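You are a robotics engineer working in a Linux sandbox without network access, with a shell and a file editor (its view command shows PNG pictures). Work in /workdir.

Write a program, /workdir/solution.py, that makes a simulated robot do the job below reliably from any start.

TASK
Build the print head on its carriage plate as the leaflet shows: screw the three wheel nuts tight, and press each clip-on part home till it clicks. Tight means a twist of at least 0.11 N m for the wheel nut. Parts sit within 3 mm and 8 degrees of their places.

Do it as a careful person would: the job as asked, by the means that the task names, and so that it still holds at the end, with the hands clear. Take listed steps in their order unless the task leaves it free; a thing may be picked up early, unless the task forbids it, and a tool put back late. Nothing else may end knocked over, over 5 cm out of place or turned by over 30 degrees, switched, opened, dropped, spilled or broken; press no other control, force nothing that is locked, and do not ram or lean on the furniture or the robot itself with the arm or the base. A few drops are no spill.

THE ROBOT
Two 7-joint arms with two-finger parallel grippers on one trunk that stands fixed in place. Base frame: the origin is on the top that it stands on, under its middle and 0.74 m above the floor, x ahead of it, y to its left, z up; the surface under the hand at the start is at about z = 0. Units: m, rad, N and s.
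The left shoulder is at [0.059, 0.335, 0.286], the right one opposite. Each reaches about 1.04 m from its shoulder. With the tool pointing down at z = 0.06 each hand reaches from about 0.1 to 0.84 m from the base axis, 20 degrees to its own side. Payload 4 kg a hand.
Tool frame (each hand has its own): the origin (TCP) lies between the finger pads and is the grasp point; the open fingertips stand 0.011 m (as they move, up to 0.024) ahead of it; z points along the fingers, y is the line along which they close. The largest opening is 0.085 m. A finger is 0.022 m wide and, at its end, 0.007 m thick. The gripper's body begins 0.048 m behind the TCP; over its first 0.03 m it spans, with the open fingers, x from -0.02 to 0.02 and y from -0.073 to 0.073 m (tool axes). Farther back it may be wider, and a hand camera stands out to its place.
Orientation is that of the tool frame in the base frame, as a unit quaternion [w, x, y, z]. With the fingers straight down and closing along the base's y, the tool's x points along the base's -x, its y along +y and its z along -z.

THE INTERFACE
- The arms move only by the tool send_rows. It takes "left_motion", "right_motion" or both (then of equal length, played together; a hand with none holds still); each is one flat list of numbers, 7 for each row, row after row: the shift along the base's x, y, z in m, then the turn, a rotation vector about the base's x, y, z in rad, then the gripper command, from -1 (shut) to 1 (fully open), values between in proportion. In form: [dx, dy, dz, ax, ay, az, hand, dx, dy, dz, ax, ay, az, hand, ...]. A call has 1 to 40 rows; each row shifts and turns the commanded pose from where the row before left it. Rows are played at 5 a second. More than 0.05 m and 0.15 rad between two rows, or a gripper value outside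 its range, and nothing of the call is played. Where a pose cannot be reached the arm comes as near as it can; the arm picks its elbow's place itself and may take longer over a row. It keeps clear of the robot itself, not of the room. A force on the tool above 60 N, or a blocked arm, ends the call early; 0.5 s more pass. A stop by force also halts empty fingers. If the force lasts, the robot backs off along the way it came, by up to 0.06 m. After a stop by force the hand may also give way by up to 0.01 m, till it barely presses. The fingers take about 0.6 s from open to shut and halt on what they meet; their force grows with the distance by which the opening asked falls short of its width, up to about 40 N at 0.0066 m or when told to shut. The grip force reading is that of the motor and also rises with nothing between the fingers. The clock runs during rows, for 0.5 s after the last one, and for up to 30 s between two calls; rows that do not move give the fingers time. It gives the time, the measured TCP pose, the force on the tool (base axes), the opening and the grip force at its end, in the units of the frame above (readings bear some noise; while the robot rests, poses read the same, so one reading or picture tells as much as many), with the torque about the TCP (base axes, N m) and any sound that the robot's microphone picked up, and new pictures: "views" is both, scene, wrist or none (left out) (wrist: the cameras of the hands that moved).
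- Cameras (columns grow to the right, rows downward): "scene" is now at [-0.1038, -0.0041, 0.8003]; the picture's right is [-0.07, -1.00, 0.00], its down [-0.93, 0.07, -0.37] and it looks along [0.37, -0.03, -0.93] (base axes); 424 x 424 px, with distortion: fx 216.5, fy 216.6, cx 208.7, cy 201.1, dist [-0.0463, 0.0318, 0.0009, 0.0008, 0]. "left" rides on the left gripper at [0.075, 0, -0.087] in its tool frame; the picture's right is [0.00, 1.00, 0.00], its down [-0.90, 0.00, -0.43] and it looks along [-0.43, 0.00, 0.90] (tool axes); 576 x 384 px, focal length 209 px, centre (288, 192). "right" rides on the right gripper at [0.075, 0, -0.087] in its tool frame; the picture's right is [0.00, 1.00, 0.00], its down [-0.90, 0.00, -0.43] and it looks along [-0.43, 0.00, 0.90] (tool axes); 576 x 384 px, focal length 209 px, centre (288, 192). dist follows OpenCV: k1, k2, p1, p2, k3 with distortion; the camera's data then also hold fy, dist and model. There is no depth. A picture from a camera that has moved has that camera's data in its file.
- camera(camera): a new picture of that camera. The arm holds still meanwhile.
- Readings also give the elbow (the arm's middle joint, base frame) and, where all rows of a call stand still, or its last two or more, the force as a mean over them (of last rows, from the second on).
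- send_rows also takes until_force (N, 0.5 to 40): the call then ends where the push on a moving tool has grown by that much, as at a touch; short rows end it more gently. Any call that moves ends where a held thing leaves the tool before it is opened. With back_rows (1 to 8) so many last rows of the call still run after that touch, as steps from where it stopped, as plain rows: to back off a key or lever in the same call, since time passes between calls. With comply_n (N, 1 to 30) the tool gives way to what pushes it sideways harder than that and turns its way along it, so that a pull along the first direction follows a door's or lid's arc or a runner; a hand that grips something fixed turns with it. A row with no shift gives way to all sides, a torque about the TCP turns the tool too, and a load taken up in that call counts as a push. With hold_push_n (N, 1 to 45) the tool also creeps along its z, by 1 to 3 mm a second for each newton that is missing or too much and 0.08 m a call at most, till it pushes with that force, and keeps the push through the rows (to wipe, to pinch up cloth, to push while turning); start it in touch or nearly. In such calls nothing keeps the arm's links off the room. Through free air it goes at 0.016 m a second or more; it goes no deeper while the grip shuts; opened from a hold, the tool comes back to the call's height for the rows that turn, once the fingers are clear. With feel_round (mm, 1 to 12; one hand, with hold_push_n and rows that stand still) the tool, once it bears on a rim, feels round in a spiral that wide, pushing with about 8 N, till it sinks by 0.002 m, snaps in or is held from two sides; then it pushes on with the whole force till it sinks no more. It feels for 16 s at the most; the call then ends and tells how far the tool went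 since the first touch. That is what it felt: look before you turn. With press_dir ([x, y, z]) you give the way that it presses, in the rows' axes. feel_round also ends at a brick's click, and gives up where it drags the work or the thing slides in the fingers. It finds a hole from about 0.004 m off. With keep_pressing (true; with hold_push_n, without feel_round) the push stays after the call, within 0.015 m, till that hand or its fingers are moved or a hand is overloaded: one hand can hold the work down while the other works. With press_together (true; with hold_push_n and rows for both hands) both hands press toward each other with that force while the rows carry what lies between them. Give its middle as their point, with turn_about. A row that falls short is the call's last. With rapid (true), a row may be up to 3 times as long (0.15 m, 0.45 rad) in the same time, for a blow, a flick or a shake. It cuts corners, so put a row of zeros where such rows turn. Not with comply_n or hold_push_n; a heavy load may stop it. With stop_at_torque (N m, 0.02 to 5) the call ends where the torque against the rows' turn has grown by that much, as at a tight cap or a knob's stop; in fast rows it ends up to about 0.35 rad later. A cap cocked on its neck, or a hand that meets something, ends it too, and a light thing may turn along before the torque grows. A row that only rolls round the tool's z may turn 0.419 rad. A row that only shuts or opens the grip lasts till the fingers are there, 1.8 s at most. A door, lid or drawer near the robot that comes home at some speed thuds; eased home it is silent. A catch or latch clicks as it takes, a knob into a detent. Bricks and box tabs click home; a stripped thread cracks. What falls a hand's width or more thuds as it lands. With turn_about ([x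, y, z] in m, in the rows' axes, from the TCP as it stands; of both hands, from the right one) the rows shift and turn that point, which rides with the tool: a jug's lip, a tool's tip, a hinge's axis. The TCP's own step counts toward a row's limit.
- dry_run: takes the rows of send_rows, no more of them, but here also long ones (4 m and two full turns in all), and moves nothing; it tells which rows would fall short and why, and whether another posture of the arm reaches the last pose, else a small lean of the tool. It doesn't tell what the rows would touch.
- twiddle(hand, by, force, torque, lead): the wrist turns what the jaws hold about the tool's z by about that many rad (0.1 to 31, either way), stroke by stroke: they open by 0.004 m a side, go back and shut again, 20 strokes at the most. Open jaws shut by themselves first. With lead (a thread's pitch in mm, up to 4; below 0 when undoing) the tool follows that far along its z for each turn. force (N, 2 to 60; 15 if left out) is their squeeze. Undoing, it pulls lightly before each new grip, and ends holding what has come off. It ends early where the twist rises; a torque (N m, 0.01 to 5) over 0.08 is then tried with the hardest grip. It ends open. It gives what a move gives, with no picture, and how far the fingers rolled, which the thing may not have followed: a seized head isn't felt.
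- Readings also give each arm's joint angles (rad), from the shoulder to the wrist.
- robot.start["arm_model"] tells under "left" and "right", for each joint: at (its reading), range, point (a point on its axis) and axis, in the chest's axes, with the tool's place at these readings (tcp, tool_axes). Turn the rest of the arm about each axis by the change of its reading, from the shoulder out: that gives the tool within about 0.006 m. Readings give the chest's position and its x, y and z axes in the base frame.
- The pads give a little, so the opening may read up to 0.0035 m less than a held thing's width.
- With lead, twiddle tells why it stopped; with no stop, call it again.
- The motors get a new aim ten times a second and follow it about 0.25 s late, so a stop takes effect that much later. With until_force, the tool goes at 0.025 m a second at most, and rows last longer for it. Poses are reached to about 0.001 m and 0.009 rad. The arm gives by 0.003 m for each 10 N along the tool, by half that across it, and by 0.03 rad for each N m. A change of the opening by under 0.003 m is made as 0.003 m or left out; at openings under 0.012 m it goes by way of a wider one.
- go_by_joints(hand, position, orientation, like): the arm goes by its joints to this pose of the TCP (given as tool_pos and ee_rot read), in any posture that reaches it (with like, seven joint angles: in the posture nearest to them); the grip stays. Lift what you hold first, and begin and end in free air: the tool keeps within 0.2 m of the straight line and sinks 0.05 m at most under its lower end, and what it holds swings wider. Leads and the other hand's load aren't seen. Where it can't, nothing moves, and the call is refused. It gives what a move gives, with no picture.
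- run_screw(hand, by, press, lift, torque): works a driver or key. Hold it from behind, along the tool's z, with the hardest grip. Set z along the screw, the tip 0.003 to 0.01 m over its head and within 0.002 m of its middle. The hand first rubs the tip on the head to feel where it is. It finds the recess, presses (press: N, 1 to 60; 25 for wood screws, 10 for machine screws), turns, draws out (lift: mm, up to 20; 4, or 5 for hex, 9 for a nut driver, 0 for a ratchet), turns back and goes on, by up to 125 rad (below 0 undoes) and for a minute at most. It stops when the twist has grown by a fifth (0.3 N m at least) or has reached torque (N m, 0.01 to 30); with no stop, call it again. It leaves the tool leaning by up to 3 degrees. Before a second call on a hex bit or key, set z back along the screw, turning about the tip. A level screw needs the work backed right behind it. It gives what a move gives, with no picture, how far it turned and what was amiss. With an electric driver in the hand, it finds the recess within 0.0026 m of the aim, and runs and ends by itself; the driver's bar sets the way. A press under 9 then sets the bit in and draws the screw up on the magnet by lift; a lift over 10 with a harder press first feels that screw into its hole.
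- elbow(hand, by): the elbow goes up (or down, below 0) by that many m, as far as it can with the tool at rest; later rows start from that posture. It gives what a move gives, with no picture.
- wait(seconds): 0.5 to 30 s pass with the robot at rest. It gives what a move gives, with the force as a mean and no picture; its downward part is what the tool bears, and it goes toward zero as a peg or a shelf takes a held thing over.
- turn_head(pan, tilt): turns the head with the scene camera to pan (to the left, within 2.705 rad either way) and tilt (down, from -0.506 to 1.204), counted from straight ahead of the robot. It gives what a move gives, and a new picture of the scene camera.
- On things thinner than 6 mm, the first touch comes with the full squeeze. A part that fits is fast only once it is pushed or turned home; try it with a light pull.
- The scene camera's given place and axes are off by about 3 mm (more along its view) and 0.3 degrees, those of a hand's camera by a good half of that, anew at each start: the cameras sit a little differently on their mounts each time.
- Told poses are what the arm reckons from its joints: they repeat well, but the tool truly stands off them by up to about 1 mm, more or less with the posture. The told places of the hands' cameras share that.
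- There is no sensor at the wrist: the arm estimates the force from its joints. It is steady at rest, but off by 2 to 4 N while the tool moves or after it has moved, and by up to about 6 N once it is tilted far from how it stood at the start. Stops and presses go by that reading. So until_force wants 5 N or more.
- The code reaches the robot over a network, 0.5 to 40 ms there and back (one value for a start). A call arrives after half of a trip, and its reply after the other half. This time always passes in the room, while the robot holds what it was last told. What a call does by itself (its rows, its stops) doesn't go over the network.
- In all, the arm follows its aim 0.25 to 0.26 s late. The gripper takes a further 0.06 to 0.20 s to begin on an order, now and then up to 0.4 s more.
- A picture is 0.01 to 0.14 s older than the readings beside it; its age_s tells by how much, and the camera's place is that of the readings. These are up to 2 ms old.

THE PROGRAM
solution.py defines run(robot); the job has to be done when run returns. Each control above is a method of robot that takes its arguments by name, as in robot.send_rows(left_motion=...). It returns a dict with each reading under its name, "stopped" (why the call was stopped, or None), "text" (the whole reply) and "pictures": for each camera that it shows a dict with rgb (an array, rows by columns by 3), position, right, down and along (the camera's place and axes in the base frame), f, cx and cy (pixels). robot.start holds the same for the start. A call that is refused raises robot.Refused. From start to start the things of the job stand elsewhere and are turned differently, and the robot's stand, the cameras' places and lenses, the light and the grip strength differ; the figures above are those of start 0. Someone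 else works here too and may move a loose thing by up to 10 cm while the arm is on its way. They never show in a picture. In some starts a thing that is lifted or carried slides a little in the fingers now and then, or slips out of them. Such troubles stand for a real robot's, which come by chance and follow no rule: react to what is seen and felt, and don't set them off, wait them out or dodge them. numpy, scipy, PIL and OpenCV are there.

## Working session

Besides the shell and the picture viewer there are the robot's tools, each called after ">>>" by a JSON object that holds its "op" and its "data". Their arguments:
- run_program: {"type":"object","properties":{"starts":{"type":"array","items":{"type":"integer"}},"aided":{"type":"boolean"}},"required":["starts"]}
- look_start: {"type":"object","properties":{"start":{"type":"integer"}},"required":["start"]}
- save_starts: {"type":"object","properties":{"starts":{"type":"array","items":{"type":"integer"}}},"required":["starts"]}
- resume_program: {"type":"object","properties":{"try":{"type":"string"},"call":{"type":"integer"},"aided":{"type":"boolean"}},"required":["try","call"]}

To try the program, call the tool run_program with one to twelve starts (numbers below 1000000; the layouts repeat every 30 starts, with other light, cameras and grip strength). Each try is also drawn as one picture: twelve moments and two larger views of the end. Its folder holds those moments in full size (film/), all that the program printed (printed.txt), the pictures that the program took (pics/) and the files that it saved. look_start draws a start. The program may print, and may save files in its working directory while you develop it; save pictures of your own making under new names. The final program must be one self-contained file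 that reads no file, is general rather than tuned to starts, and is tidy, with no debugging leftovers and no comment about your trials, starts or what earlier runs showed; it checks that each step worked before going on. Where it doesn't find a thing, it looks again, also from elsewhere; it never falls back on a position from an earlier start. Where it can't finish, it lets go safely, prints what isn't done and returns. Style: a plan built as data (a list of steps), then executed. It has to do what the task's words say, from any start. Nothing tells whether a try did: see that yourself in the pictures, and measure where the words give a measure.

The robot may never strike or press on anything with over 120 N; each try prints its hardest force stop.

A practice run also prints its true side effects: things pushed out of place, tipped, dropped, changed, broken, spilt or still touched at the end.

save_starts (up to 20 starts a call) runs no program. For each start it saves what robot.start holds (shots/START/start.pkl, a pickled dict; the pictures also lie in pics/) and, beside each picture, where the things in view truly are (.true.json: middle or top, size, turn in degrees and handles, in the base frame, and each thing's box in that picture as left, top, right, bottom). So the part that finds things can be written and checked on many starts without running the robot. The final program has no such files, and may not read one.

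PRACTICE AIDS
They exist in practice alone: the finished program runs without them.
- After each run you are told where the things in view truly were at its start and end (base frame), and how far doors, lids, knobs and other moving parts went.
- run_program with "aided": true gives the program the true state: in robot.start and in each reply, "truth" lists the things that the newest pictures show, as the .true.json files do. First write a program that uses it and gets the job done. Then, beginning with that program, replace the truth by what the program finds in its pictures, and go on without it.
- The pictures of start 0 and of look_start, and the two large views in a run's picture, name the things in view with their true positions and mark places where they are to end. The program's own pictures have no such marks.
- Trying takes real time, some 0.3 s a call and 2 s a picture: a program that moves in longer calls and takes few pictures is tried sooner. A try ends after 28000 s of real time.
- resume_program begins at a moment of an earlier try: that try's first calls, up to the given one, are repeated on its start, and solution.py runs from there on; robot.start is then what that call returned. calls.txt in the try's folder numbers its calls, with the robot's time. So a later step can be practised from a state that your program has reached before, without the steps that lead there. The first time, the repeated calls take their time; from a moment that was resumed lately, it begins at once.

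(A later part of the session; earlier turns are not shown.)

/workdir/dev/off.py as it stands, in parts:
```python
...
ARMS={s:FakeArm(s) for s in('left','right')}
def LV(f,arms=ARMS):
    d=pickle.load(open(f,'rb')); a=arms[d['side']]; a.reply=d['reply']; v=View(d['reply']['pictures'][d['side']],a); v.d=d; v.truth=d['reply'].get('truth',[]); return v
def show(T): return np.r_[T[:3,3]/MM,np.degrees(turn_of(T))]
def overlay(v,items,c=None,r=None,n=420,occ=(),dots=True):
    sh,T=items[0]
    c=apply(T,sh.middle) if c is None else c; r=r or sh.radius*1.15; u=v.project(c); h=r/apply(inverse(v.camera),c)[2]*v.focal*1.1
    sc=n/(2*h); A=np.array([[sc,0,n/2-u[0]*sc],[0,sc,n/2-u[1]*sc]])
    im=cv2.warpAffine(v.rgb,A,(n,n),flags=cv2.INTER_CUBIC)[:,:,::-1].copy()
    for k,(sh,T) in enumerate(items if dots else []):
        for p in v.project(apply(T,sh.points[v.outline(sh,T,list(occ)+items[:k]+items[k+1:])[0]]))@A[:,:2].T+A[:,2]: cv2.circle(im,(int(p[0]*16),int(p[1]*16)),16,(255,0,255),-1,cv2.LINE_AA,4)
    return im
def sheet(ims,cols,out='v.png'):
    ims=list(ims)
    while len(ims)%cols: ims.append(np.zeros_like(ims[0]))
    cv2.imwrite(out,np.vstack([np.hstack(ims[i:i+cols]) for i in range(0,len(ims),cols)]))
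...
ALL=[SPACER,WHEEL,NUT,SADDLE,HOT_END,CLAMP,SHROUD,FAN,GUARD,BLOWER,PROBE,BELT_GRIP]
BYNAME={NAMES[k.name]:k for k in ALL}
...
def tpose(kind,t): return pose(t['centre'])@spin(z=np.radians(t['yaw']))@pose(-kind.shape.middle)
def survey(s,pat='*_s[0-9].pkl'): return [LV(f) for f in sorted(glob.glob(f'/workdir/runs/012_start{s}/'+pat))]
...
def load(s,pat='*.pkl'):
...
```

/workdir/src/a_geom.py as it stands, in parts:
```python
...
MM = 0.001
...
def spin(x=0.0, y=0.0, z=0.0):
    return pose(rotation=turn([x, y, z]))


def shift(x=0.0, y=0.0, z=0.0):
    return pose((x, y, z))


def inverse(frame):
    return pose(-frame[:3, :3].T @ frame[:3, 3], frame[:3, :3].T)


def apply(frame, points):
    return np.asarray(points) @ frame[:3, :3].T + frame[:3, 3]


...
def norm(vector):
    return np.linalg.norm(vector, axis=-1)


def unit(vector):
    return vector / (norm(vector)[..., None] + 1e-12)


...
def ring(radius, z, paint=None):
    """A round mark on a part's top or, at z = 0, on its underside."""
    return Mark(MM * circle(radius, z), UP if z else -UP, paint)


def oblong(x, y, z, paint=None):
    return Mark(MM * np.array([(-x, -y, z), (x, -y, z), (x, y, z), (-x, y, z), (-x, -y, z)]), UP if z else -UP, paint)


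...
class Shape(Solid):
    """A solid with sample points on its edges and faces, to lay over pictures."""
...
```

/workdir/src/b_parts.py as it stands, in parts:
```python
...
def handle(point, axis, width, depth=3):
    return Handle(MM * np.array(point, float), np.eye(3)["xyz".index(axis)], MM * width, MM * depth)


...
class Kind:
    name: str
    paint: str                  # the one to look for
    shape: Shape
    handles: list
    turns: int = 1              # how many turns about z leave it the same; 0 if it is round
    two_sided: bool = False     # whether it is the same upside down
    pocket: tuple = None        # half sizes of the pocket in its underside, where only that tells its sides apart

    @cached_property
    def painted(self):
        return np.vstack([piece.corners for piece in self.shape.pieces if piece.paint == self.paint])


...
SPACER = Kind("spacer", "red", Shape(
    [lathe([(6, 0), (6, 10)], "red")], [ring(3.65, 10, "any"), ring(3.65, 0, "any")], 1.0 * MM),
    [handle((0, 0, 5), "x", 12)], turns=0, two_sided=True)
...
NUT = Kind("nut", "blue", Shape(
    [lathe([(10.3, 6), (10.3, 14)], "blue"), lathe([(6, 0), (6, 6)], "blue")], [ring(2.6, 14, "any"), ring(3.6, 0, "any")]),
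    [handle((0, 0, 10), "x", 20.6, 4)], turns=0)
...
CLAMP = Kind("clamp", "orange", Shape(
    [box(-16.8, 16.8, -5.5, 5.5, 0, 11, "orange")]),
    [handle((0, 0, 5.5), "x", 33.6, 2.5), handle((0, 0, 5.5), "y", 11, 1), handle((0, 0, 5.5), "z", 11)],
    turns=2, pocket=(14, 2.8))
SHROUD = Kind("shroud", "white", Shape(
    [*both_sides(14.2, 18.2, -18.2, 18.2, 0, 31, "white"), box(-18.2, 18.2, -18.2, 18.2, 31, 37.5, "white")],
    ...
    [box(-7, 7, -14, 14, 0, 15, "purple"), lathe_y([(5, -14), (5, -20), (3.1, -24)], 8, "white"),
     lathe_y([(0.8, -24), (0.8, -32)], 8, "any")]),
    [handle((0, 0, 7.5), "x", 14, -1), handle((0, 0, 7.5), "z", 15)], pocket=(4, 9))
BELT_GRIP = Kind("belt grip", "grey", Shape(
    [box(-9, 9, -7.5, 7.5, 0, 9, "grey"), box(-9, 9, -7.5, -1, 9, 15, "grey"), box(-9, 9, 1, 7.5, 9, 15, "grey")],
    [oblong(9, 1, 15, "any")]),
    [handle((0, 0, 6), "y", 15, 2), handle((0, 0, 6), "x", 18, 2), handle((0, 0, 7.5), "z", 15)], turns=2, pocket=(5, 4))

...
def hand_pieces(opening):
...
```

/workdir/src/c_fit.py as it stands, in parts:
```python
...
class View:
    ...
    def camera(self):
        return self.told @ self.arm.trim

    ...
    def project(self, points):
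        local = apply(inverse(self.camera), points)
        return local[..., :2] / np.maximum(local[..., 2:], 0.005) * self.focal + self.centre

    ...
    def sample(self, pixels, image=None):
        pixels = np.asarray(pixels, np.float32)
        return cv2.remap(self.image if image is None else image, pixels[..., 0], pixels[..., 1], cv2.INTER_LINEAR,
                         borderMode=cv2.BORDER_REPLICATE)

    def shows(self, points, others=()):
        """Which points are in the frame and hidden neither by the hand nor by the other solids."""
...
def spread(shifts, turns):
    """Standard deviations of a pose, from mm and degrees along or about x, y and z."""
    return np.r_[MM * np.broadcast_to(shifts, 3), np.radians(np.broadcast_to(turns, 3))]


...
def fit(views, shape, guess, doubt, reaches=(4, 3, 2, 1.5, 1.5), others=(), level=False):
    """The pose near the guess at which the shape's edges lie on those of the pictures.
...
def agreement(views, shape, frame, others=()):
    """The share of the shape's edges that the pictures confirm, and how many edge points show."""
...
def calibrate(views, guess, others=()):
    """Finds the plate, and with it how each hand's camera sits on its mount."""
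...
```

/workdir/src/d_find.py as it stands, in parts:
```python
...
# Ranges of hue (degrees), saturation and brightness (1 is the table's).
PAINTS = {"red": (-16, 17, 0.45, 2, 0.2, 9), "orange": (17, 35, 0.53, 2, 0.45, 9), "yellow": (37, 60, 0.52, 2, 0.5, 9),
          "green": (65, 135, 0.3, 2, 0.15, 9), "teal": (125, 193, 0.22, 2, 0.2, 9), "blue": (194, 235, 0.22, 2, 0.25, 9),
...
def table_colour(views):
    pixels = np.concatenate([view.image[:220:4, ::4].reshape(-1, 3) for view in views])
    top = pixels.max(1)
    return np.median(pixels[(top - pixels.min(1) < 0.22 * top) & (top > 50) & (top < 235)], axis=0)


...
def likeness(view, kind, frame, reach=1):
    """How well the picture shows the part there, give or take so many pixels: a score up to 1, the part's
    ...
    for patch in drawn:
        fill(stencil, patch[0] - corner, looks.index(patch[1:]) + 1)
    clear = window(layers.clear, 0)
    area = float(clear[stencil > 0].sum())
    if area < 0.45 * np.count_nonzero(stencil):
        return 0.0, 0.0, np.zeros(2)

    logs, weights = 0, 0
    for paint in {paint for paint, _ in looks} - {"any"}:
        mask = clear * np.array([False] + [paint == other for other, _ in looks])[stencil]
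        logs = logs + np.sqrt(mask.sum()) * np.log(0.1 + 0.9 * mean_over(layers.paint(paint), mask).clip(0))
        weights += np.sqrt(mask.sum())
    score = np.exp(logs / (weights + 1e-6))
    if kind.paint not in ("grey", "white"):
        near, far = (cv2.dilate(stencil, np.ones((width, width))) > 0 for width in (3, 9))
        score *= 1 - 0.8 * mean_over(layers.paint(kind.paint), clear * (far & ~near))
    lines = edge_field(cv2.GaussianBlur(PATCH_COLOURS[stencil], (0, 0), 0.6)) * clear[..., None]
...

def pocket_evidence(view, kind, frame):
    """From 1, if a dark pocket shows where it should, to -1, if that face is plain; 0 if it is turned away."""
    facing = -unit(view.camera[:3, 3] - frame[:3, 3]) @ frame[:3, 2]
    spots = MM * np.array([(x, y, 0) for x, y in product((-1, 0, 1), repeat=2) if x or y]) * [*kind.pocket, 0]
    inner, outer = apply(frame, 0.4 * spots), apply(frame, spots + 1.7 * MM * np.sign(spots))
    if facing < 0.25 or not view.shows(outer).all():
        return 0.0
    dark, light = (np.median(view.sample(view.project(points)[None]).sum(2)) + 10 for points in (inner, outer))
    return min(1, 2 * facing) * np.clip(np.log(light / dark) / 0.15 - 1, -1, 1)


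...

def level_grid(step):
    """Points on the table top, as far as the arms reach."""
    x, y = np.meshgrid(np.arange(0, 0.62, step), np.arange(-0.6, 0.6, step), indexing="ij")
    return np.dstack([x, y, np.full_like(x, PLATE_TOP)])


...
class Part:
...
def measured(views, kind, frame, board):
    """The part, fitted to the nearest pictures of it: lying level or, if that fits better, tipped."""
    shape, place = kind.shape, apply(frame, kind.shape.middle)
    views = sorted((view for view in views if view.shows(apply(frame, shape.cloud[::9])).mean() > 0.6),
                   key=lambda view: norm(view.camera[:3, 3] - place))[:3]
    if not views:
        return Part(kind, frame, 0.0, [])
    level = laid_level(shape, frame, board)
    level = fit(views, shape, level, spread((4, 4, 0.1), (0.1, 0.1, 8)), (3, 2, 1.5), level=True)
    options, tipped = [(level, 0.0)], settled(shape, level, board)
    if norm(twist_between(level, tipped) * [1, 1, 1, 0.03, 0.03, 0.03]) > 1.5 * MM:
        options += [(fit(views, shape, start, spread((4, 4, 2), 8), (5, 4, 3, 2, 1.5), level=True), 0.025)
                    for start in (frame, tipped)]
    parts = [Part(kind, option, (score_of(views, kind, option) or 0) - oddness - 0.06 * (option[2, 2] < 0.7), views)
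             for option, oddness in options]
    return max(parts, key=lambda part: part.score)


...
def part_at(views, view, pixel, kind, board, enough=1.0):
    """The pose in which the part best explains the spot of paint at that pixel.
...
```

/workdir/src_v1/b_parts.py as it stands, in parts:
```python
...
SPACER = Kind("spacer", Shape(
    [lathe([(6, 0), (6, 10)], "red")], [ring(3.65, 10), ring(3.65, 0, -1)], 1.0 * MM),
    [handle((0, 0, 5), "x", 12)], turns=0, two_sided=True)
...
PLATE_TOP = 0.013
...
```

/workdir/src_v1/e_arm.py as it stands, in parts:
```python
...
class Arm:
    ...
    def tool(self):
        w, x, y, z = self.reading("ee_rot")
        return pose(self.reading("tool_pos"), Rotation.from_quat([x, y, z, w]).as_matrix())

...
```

```bash
cd /workdir && python3 - <<'E'
s=open('/workdir/src/d_find.py').read()
s=s.replace('''    dark, light = (np.median(view.sample(view.project(points)[None]).sum(2)) + 10 for points in (inner, outer))''','''    dark, light = (np.percentile(view.sample(view.project(points)[None]).sum(2), share) + 10
                   for points, share in ((inner, 60), (outer, 30)))''')
open('/workdir/src/d_find.py','w').write(s)
E
cat >> dev/off.py <<'E'
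def loadrun(R):
    fs=sorted(glob.glob(R+'/*.pkl')); V=[LV(f) for f in fs]
    for v,f in zip(V,fs): v.tag=os.path.basename(f)[4:-4]
    P={}
    for side,a in ARMS.items():
        a.trim=np.eye(4); a.table_colour=table_colour([v for v in V if v.arm is a][:4])
        W=[v for v in V if v.arm is a and v.tag=='plate']; P[side]=calibrate(W,shift(0.318,0.005,PLATE_TOP)@spin(z=-np.pi/2))
    return V,P
KEY={k.name.replace(' ',''):k for k in ALL}
E
cat > dev/b9.py <<'E'
exec(open('dev/off.py').read())
ims=[]
for R in ('runs/011_start22','runs/011_start52'):
    V,P=loadrun(R)
    for v in V:
        if not v.tag.endswith('_pre'): continue
        k=KEY[v.tag[:-4]]; B=P[v.arm.side]; t=min([t for t in v.truth if BYNAME.get(t['name']) is k] or [None],key=lambda t:t and norm(v.tool[:2,3]-t['centre'][:2]))
        if t is None: continue
        X=tpose(k,t); t0=time.time(); c=apply(X,(k.painted.min(0)+k.painted.max(0))/2)
        log=[]; m0=measured
        def measured(*a):
            p=m0(*a); log.append(p); return p
        p=part_at([v],v,v.project(c),k,B); measured=m0
        up=max([q.score for q in log if abs(q.frame[2,2] if k.two_sided else max(0,q.frame[2,2]))>0.7]+[0]); ot=max([q.score for q in log if abs(q.frame[2,2] if k.two_sided else max(0,q.frame[2,2]))<0.7]+[0])
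        print(k.name[:4],f'{time.time()-t0:.1f}s up {up:.2f} other {ot:.2f} d {norm(p.place-t["centre"])/MM:.1f}',end=' | ')
        if k in (SPACER,): ims+= [overlay(v,[(k.shape,p.frame)],n=200,dots=False),overlay(v,[(k.shape,p.frame)],n=200)]
    print()
sheet(ims,8)
E
export OPENBLAS_NUM_THREADS=1; python3 dev/b9.py
```

```text
spac 0.1s up 0.58 other 0.51 d 1.0 | spac 0.1s up 0.64 other 0.54 d 1.3 | spac 0.2s up 0.57 other 0.46 d 1.3 | whee 0.1s up 0.79 other 0.00 d 1.1 | whee 0.1s up 0.78 other 0.00 d 1.1 | whee 0.1s up 0.75 other 0.00 d 1.1 | sadd 0.6s up 0.70 other 0.00 d 1.2 | hot  0.9s up 0.44 other 0.38 d 1.0 | clam 0.3s up 0.79 other 0.74 d 0.9 | shro 0.3s up 0.65 other 0.00 d 1.3 | fan 0.1s up 0.73 other 0.00 d 0.8 | guar 0.2s up 0.74 other 0.68 d 1.4 | blow 0.6s up 0.73 other 0.00 d 1.2 | prob 0.5s up 0.67 other 0.60 d 1.2 | belt 0.2s up 0.51 other 0.35 d 1.1 | belt 0.2s up 0.52 other 0.44 d 1.1 | nut 0.2s up 0.65 other 0.56 d 1.0 | 
spac 0.1s up 0.61 other 0.59 d 0.1 | spac 0.1s up 0.54 other 0.56 d 1.2 | spac 0.1s up 0.41 other 0.43 d 1.2 | whee 0.1s up 0.76 other 0.00 d 0.4 | whee 0.1s up 0.74 other 0.00 d 0.3 | whee 0.1s up 0.83 other 0.00 d 0.2 | sadd 0.6s up 0.71 other 0.00 d 0.3 | hot  1.0s up 0.44 other 0.36 d 0.8 | clam 0.3s up 0.79 other 0.73 d 0.7 | shro 0.2s up 0.60 other 0.00 d 0.7 | fan 0.1s up 0.75 other 0.55 d 0.1 | guar 0.2s up 0.80 other 0.74 d 0.7 | blow 0.6s up 0.67 other 0.00 d 0.7 | prob 0.5s up 0.64 other 0.52 d 0.7 | belt 0.2s up 0.50 other 0.40 d 0.5 | belt 0.3s up 0.50 other 0.38 d 0.6 | nut 0.2s up 0.61 other 0.49 d 0.2 | 
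```

View /workdir/v.png

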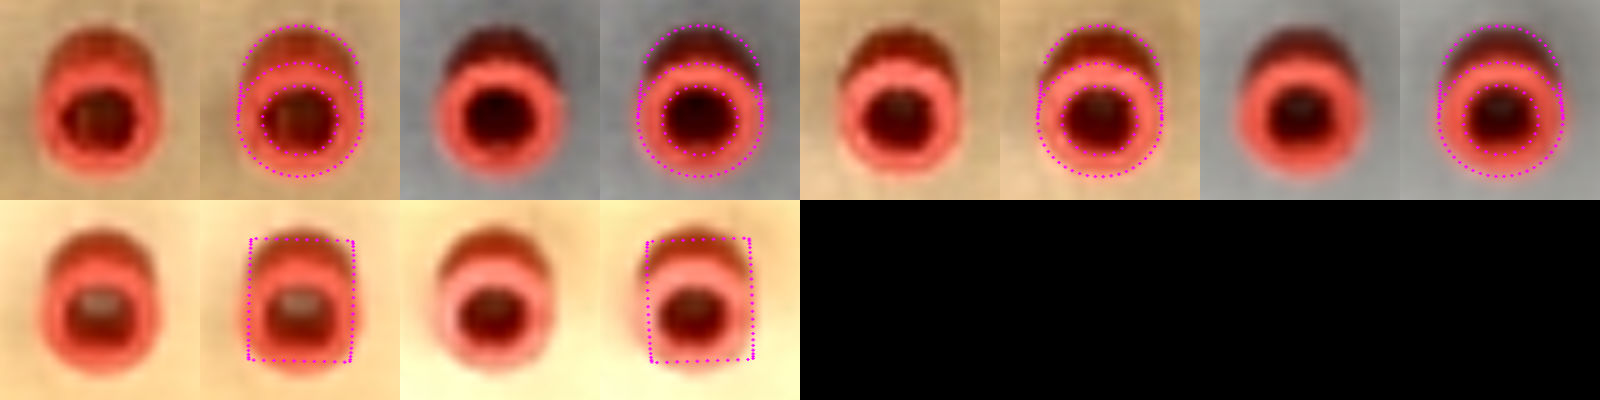

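```bash
cd /workdir && python3 - <<'E'
s=open('/workdir/src/d_find.py').read()
a=s.index('def pocket_evidence('); b=s.index('def level_grid')
s=s[:a]+'''def hollow_evidence(view, mark, frame):
    """From 1, if a dark hollow shows where the mark has it, to -1, if that face is plain; 0 if it is out of sight."""
    middle = mark.line[:-1].mean(0)
    rim = np.vstack([mark.line[1:], (mark.line[1:] + mark.line[:-1]) / 2]) - middle
    inner, outer = apply(frame, middle + 0.4 * rim), apply(frame, middle + rim + 1.4 * MM * unit(rim))
    way = view.camera[:3, 3] - inner[0]
    facing = unit(way) @ frame[:3, :3] @ mark.normal
    if facing < 0.28 or norm(way) > 0.35 or not view.shows(outer).all():
        return 0.0
    dark, light = (np.percentile(view.sample(view.project(points)[None]).max(2), share) + 5
                   for points, share in ((inner, 60), (outer, 35)))
    return min(1, 2 * facing) * np.clip(np.log(light / dark) / 0.15 - 1, -1, 1)


def score_of(views, kind, frame):
    """How well the pictures together show the part there."""
    scores, areas, _ = zip(*(likeness(view, kind, frame) for view in views))
    return np.average(scores, weights=np.add(areas, 1e-6))


'''+s[b:]
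s=s.replace('''    views = sorted((view for view in views if view.shows(apply(frame, shape.cloud[::9])).mean() > 0.6),
                   key=lambda view: norm(view.camera[:3, 3] - place))[:3]
    if not views:''','''    every = sorted((view for view in views if view.shows(apply(frame, shape.cloud[::9])).mean() > 0.6),
                   key=lambda view: norm(view.camera[:3, 3] - place))[:6]
    views = every[:3]
    if not views:''')
s=s.replace('''    parts = [Part(kind, option, (score_of(views, kind, option) or 0) - oddness - 0.06 * (option[2, 2] < 0.7), views)
             for option, oddness in options]
    return max(parts, key=lambda part: part.score)''','''    score, frame = max(((score_of(views, kind, option) - oddness, option) for option, oddness in options), key=lambda entry: entry[0])
    hollows = sum(hollow_evidence(view, mark, frame) for view in every for mark in shape.marks if mark.paint == "hollow")
    return Part(kind, frame, score * (1 + 0.25 * np.clip(hollows, -1, 1) - 0.1 * (frame[2, 2] < 0.7)), every)''')
s=s.replace('- {"any"}:','- {"any", "hollow"}:').replace('"red": (-16, 17, 0.45,','"red": (-16, 17, 0.34,')
open('/workdir/src/d_find.py','w').write(s)
s=open('/workdir/src/b_parts.py').read()
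s=s.replace('[ring(3.65, 10, "any"), ring(3.65, 0, "any")]','[ring(3.5, 10, "hollow"), ring(3.5, 0, "hollow")]')
s=s.replace('[ring(2.6, 14, "any"), ring(3.6, 0, "any")]','[ring(2.6, 14, "hollow"), ring(3.5, 0, "hollow")]')
s=s.replace('''0, 11, "orange")]),''','''0, 11, "orange")], [oblong(14.3, 3.1, 0, "hollow")]),''').replace(',\n    turns=2, pocket=(14, 2.8))',',\n    turns=2, puzzling=True)')
s=s.replace('''8, "any")]),
    [handle((0, 0, 7.5), "x", 14, -1), handle((0, 0, 7.5), "z", 15)], pocket=(4, 9))''','''8, "any")], [oblong(4.3, 9.3, 0, "hollow")]),
    [handle((0, 0, 7.5), "x", 14, -1), handle((0, 0, 7.5), "z", 15)], puzzling=True)''')
s=s.replace('[oblong(9, 1, 15, "any")]','[oblong(9, 1, 15, "any"), oblong(5.3, 4.3, 0, "hollow")]').replace(', pocket=(5, 4))',')')
s=s.replace("    pocket: tuple = None        # half sizes of the pocket in its underside, where only that tells its sides apart","    puzzling: bool = False      # whether only the pocket in its underside tells its sides apart")
open('/workdir/src/b_parts.py','w').write(s)
E
cat > dev/c1.py <<'E'
exec(open('dev/off.py').read())
def pads(op):
    return Shape([p for i,p in enumerate(hand_pieces(op)) if i in(1,4)])
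ims=[]
for R in ('runs/011_start22','runs/011_start52'):
    V,P=loadrun(R)
    for v in V:
        if v.tag in('plate','park') or v.tag.endswith('_hover'):
            op=float(v.d['reply'][v.arm.side+'_grip_width']); sh=pads(op); bl=v.blinds; v.blinds=[]
            occ=[]
            if v.tag.endswith('_hover'):
                k=KEY[v.tag[:-6]]; H0=v.d['H0']; v.blinds=bl
                H=inverse(v.tool)@fit([v],k.shape,v.tool@H0,spread((1,1,0.15),(2,2,0.01 if k.turns==0 else 2))); v.blinds=[]; occ=[(k.shape,v.tool@H)]
            F=fit([v],sh,v.tool,spread(1,0.01),(3,2,1.5),others=occ); d=show(inverse(v.tool)@F)[:3]
            print(v.arm.side[0],v.tag[:9].ljust(9),d,'%.2f'%agreement([v],sh,F,occ)[0],*(('part',(apply(H,k.shape.middle)-apply(H0,k.shape.middle))/MM,'y0 %.2f'%(apply(H0,k.shape.middle)[1]/MM)) if occ else ()))
            if v.tag in('park','spacer_hover','shroud_hover') and len(ims)<6: ims.append(overlay(v,[(sh,F)],n=500))
sheet(ims,3)
E
export OPENBLAS_NUM_THREADS=1; python3 dev/b9.py; python3 dev/c1.py
```

```text
spac 0.1s up 0.74 other 0.51 d 1.0 | spac 0.2s up 0.93 other 0.44 d 1.2 | spac 0.1s up 0.73 other 0.46 d 1.3 | whee 0.1s up 0.79 other 0.00 d 1.1 | whee 0.1s up 0.78 other 0.00 d 1.1 | whee 0.1s up 0.75 other 0.00 d 1.1 | sadd 0.6s up 0.70 other 0.00 d 1.2 | hot  1.0s up 0.44 other 0.39 d 1.0 | clam 0.2s up 0.79 other 0.71 d 0.9 | shro 0.3s up 0.65 other 0.00 d 1.3 | fan 0.1s up 0.73 other 0.00 d 0.8 | guar 0.2s up 0.74 other 0.67 d 1.4 | blow 0.6s up 0.73 other 0.00 d 1.2 | prob 0.5s up 0.67 other 0.59 d 1.2 | belt 0.2s up 0.51 other 0.37 d 1.1 | belt 0.2s up 0.52 other 0.40 d 1.1 | nut 0.2s up 0.81 other 0.49 d 1.0 | 
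spac 0.2s up 0.91 other 0.62 d 0.1 | spac 0.1s up 0.66 other 0.56 d 0.2 | spac 0.1s up 0.60 other 0.48 d 0.2 | whee 0.1s up 0.76 other 0.00 d 0.4 | whee 0.1s up 0.74 other 0.00 d 0.3 | whee 0.1s up 0.83 other 0.00 d 0.2 | sadd 0.6s up 0.71 other 0.00 d 0.3 | hot  1.0s up 0.44 other 0.38 d 0.8 | clam 0.2s up 0.79 other 0.71 d 0.7 | shro 0.3s up 0.60 other 0.00 d 0.7 | fan 0.2s up 0.75 other 0.55 d 0.1 | guar 0.2s up 0.80 other 0.72 d 0.7 | blow 0.6s up 0.67 other 0.00 d 0.7 | prob 0.5s up 0.64 other 0.50 d 0.7 | belt 0.2s up 0.50 other 0.41 d 0.5 | belt 0.2s up 0.50 other 0.38 d 0.6 | nut 0.2s up 0.76 other 0.45 d 0.2 | 
l park      [ 0.64 -0.53  0.38] 0.53
l plate     [0.32 0.35 0.46] 0.53
l plate     [ 0.24 -0.3  -0.07] 0.47
l plate     [ 0.87 -0.27  0.38] 0.55
r park      [ 0.02 -0.8   0.51] 0.61
r plate     [-0.49  0.12  1.09] 0.64
r plate     [-0.04 -0.83  0.92] 0.60
r plate     [ 0.82 -0.48 -0.27] 0.51
r spacer_ho [-1.02 -0.21  1.8 ] 0.42 part [ 1.67 -0.48  0.04] y0 -0.00
r spacer_ho [-1.39 -0.26  1.65] 0.41 part [ 0.43 -0.68  0.02] y0 0.01
r spacer_ho [-0.25  0.03  0.47] 0.43 part [ 0.13 -0.74  0.01] y0 -0.00
l wheel_hov [-1.92 -0.54  2.38] 0.62 part [ 0.27 -0.66  0.05] y0 0.00
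l wheel_hov [-2.12 -0.37  1.98] 0.60 part [-0.89 -0.38  0.03] y0 -0.01
l wheel_hov [-2.   -0.51  2.29] 0.61 part [ 0.09 -0.65  0.05] y0 -0.01
r saddle_ho [-1.48 -0.47  2.  ] 0.67 part [ 0.1  -0.5   0.12] y0 0.03
r hotend_ho [-0.73 -0.12  1.77] 0.40 part [ 0.6   0.37 -0.08] y0 -0.02
l clamp_hov [-1.81 -0.58  2.3 ] 0.64 part [0.2  0.2  0.02] y0 -0.00
r shroud_ho [-1.48 -0.6   2.16] 0.72 part [-0.8  -0.34  0.22] y0 -0.04
r fan_hover [0.25 0.1  0.21] 0.48 part [ 0.01 -0.8   0.07] y0 -0.00
r guard_hov [ 0.05  0.05 -0.12] 0.55 part [-0.23 -0.68  0.08] y0 0.00
r blower_ho [-0.76 -0.27  2.5 ] 0.50 part [ 1.08 -0.    0.57] y0 -8.49
l probe_hov [-1.93  0.    1.31] 0.42 part [-0.46 -0.14 -0.07] y0 -0.06
r beltgrip_ [-0.93 -0.2   2.11] 0.53 part [ 1.05 -0.27  0.04] y0 0.01
r beltgrip_ [-0.98 -0.55  2.52] 0.53 part [ 0.42 -0.57  0.04] y0 -0.02
l nut_hover [-1.51 -0.54  1.49] 0.48 part [ 0.6  -0.63  0.07] y0 -0.02
l park      [0.29 0.17 0.53] 0.58
l plate     [-0.03 -0.21  1.08] 0.68
l plate     [0.56 0.04 0.71] 0.53
l plate     [0.31 0.16 0.8 ] 0.61
r park      [0.19 0.04 0.83] 0.59
r plate     [ 0.06 -0.    1.01] 0.55
r plate     [0.39 0.21 0.54] 0.55
r plate     [0.17 0.72 0.82] 0.52
r spacer_ho [-0.65  0.77  0.92] 0.41 part [-0.  0.  0.] y0 0.01
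r spacer_ho [-2.   -0.2   2.79] 0.49 part [ 0.41 -0.27  0.02] y0 0.00
r spacer_ho [-1.67  0.    1.73] 0.52 part [-0.32 -0.01  0.  ] y0 -0.01
l wheel_hov [-2.03  0.1   3.04] 0.66 part [-0.12  0.2   0.04] y0 0.00
l wheel_hov [-1.79  0.04  3.22] 0.64 part [0.29 0.21 0.05] y0 0.00
l wheel_hov [-2.35 -0.01  2.99] 0.65 part [-0.05  0.09  0.04] y0 0.01
r saddle_ho [-1.02 -0.34  1.69] 0.68 part [-0.5  -0.3   0.09] y0 -0.01
r hotend_ho [-2.88  0.15  3.04] 0.60 part [-0.2  -0.07 -0.03] y0 0.01
l clamp_hov [-1.63  0.16  2.4 ] 0.71 part [-0.06 -0.03  0.01] y0 -0.00
r shroud_ho [-0.79 -0.08  1.49] 0.70 part [-0.4  -0.03  0.15] y0 -0.04
r fan_hover [-1.47 -0.1   2.01] 0.63 part [ 0.19 -0.16  0.07] y0 0.01
r guard_hov [-0.26  0.79  0.33] 0.37 part [0.62 0.06 0.  ] y0 -0.01
r blower_ho [-1.9   0.36  2.32] 0.70 part [0.3  0.53 0.48] y0 -8.54
l probe_hov [-2.04  0.09  3.77] 0.56 part [0.85 0.14 0.11] y0 -0.03
r beltgrip_ [-1.02  0.29  1.19] 0.56 part [0.52 0.34 0.01] y0 -0.03
r beltgrip_ [-0.94  0.38  1.1 ] 0.61 part [1.14 0.28 0.01] y0 -0.02
l nut_hover [-1.54  0.17  2.56] 0.62 part [0.45 0.45 0.09] y0 0.03
```

```bash
cd /workdir && for r in 22 52; do grep -E "^=====|touch|push|feel" runs/011_start$r/printed.txt | awk '/^=====/{if(p)print p; printf "%s %s: ",$2,$3; p=""} /touch/{printf "%s  ", substr($0,index($0,"rel"),24)} /push|feel/{p=$1" "substr($0,index($0,"rel"),52)} END{print p}' | sed 's/  */ /g' | tr -d '\n' | sed 's/\([a-z]* [a-z]*:\)/\n\1/g'; echo; done
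```

```text
spacer right: rel [ 0.22 0.11 -0.27] 
spacer right: rel [-0.14 0.6 0.18] 
spacer right: rel [ 0.09 -0.07 -0.21] 
wheel left: rel [ 0.03 -0.41 -0.39] 
wheel left: rel [0.46 0.2 9.67] F [ 
wheel left: rel [-0.22 0.02 -0.36] 
saddle right: rel [0.41 0.27 1.04] F [ push31 rel [ 0.11 0.27 -0.06] F [-0.2 -0.1 -1.1] t 172.7 
chot end: rel [-0.66 -0.49 -0.13] right joints allow a tur feel rel [ 0.54 1.11 -0.03] F [-0.8 -0.8 1.8] t 211.3 
cclamp left: rel [ 0.65 -0.27 4.77] push24 rel [ 0.35 -0.97 3.57] F [ 0.4 0.5 -2.7] t 240.4 
cshroud right: rel [0.59 0.14 6.72] F [ right joints allow a tur feel rel [-0.71 -1.36 -0.98] F [0.6 0.3 1.8] t 277.3 
clicfan right: rel [ 0.64 0.3 -0.33] push40 rel [ 0.64 0.2 -1.93] F [-0.9 -0.4 0.6] t 303.9 
cguard right: rel [ 0.83 0.51 -1.37] push40 rel [ 0.83 0.61 -6.47] F [-3.9 -6.8 39. ] t 330.8 
cblower right: rel [0.1 0.02 0.92] F [ push24 rel [ 0.4 0.02 -0.48] F [0.5 0.2 0.9] t 353.2 
clicprobe left: rel [-0.13 -0.25 1.64] push10 rel [0.17 0.15 0.44] F [-0.3 1.8 -3.5] t 373.4 
clicbelt grip: rel [0.13 0.02 1.65] F [ push24 rel [ 0.13 -0.18 0.65] F [-1.3 -1. 0.9] t 398.8 
cbelt grip: rel [0.16 0.32 1.25] F [ push10 rel [-0.04 0.42 0.25] F [-0.5 -0.9 -2.1] t 414.6 
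cnut left: rel [0.32 0.28 4.52] F [ 

spacer right: rel [-0.28 0.23 30.12] 
spacer right: rel [ 0.15 -0.26 0.02] 
spacer right: rel [-0.16 -0.07 -0.21] 
wheel left: rel [ 0.06 0.07 -9.92] 
wheel left: rel [ 0.5 -0.02 0.28] 
wheel left: rel [ 0. -0.33 -0.17] 
saddle right: rel [0.53 0.46 1.08] F [ push31 rel [ 0.33 0.36 -0.12] F [-1.9 0.3 1.2] t 171.7 
chot end: rel [-0.42 -0.16 -0.11] right joints allow a tur feel rel [-1.12 -1.16 0.09] F [-1.6 0.4 1.2] t 210.8 
cclamp left: rel [0.23 0.03 4.58] F [ push24 rel [0.43 0.53 3.58] F [ 1.5 -0.5 1.6] t 239.1 
clicshroud right: rel [0.11 0.25 1.08] F [ push24 rel [-0.29 0.15 -0.12] F [-2.3 0.7 0.3] t 264.9 
cfan right: rel [ 0.17 0.01 -0.52] push40 rel [-0.13 0.11 -1.92] F [-2.6 -0.9 1.6] t 291.5 
cguard right: rel [0.65 0.09 0.59] F [ right joints allow a tur feel rel [1.35 0.99 0.69] F [-4.1 0.8 8.4] t 333.5 
clicblower right: rel [0.59 0.21 0.97] F [ push17 rel [0.19 0.11 0.17] F [-0.7 -0.4 -2. ] t 353.7 
clicprobe left: rel [ 0.21 -0.65 1.66] push10 rel [ 0.21 -0.45 0.46] F [ 0.9 -0.4 -3.6] t 373.5 
cbelt grip: rel [0.21 0.27 1.55] F [ push24 rel [0.11 0.17 0.45] F [-0.2 -0.5 0.1] t 398.8 
clicbelt grip: rel [-0.15 0.83 2.09] push24 rel [-0.15 1.43 0.59] F [-0.4 2.4 0.7] t 418.5 
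cnut left: rel [0.07 0.32 4.78] F [ 
```

```bash
cd /workdir
python3 - <<'E'
import json,glob
r={}
for s in range(30):
    for f in glob.glob(f'/workdir/shots/{s}/pics/*.true.json'):
        for t in json.load(open(f))['things']:
            if t['name']=='hot end': r[s]=(t['tilt'],t['foot_top_z'])
print(r)
E
grep -A0 -E "^truth" runs/011_start22/printed.txt runs/011_start52/printed.txt | sed -n '8p;25p'; grep -h -A3 "dry" runs/00[4-9]*/printed.txt | head -20 | cut -c1-400; cat dev/t_ik.py; grep -h "dry_run" dev/*.py | head -3
```

```text
{0: (0, [0.009, 0.031]), 1: (0, [0.009, 0.031]), 2: (0, [0.0, 0.022]), 3: (0, [0.009, 0.031]), 4: (0, [0.0, 0.022]), 5: (0, [0.009, 0.031]), 6: (0, [0.009, 0.031]), 7: (0, [0.009, 0.031]), 8: (0, [0.0, 0.022]), 9: (0, [0.009, 0.031]), 10: (0, [0.0, 0.022]), 11: (0, [0.0, 0.022]), 12: (0, [0.0, 0.022]), 13: (1, [0.009, 0.032]), 14: (0, [0.009, 0.031]), 15: (1, [0.009, 0.032]), 16: (0, [0.009, 0.031]), 17: (0, [0.0, 0.022]), 18: (0, [0.0, 0.022]), 19: (0, [0.0, 0.022]), 20: (0, [0.009, 0.031]), 21: (0, [0.0, 0.022]), 22: (0, [0.009, 0.031]), 23: (0, [0.009, 0.031]), 24: (0, [0.0, 0.022]), 25: (0, [0.009, 0.031]), 26: (0, [0.009, 0.031]), 27: (0, [0.009, 0.031]), 28: (0, [0.0, 0.022]), 29: (19, [-0.002, 0.035])}
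--
runs/011_start22/printed.txt:truth [0.269, -0.04, 0.02] [0.013, 0.026] 0 -91.0
import glob,pickle,time
for f in sorted(glob.glob('/workdir/src/*.py')): exec(open(f).read())
class R: start=pickle.load(open('shots/22/start.pkl','rb'))
for side in('left','right'):
    a=Arm(R,side); t=time.time()
    for p in [(0.33,0,0.03,np.pi),(0.33,0,0.03,np.pi/2),(0.33,0,0.03,-np.pi/2),(0.33,0,0.03,0),(0.26,0.05,0.03,0),(0.4,-0.3,0.03,2),(0.4,0.3,0.03,2),(0.086,0.239,0.03,-1.5),(0.3,-0.33,0.03,3)]:
        q=a.chain.solve(pointing_down(*p)); print(side,p,None if q is None else q.round(2))
    print((time.time()-t)/9,a.chain.wrist_length)
    o=robot.dry_run(left_motion=[0,0,0.1,0,0,-3,1]); print(o.keys(),o['text'])
```

```bash
cd /workdir && cat > dev/b1.py <<'E'
exec(open('dev/off.py').read())
ims=[]
V=survey(15)
for i in (5,8,9,4): ims.append(cv2.resize(V[i].rgb[:,:,::-1],None,fx=1.4,fy=1.4,interpolation=cv2.INTER_CUBIC))
sheet(ims,2)
E
python3 dev/b1.py
```

```text
(no output)
```

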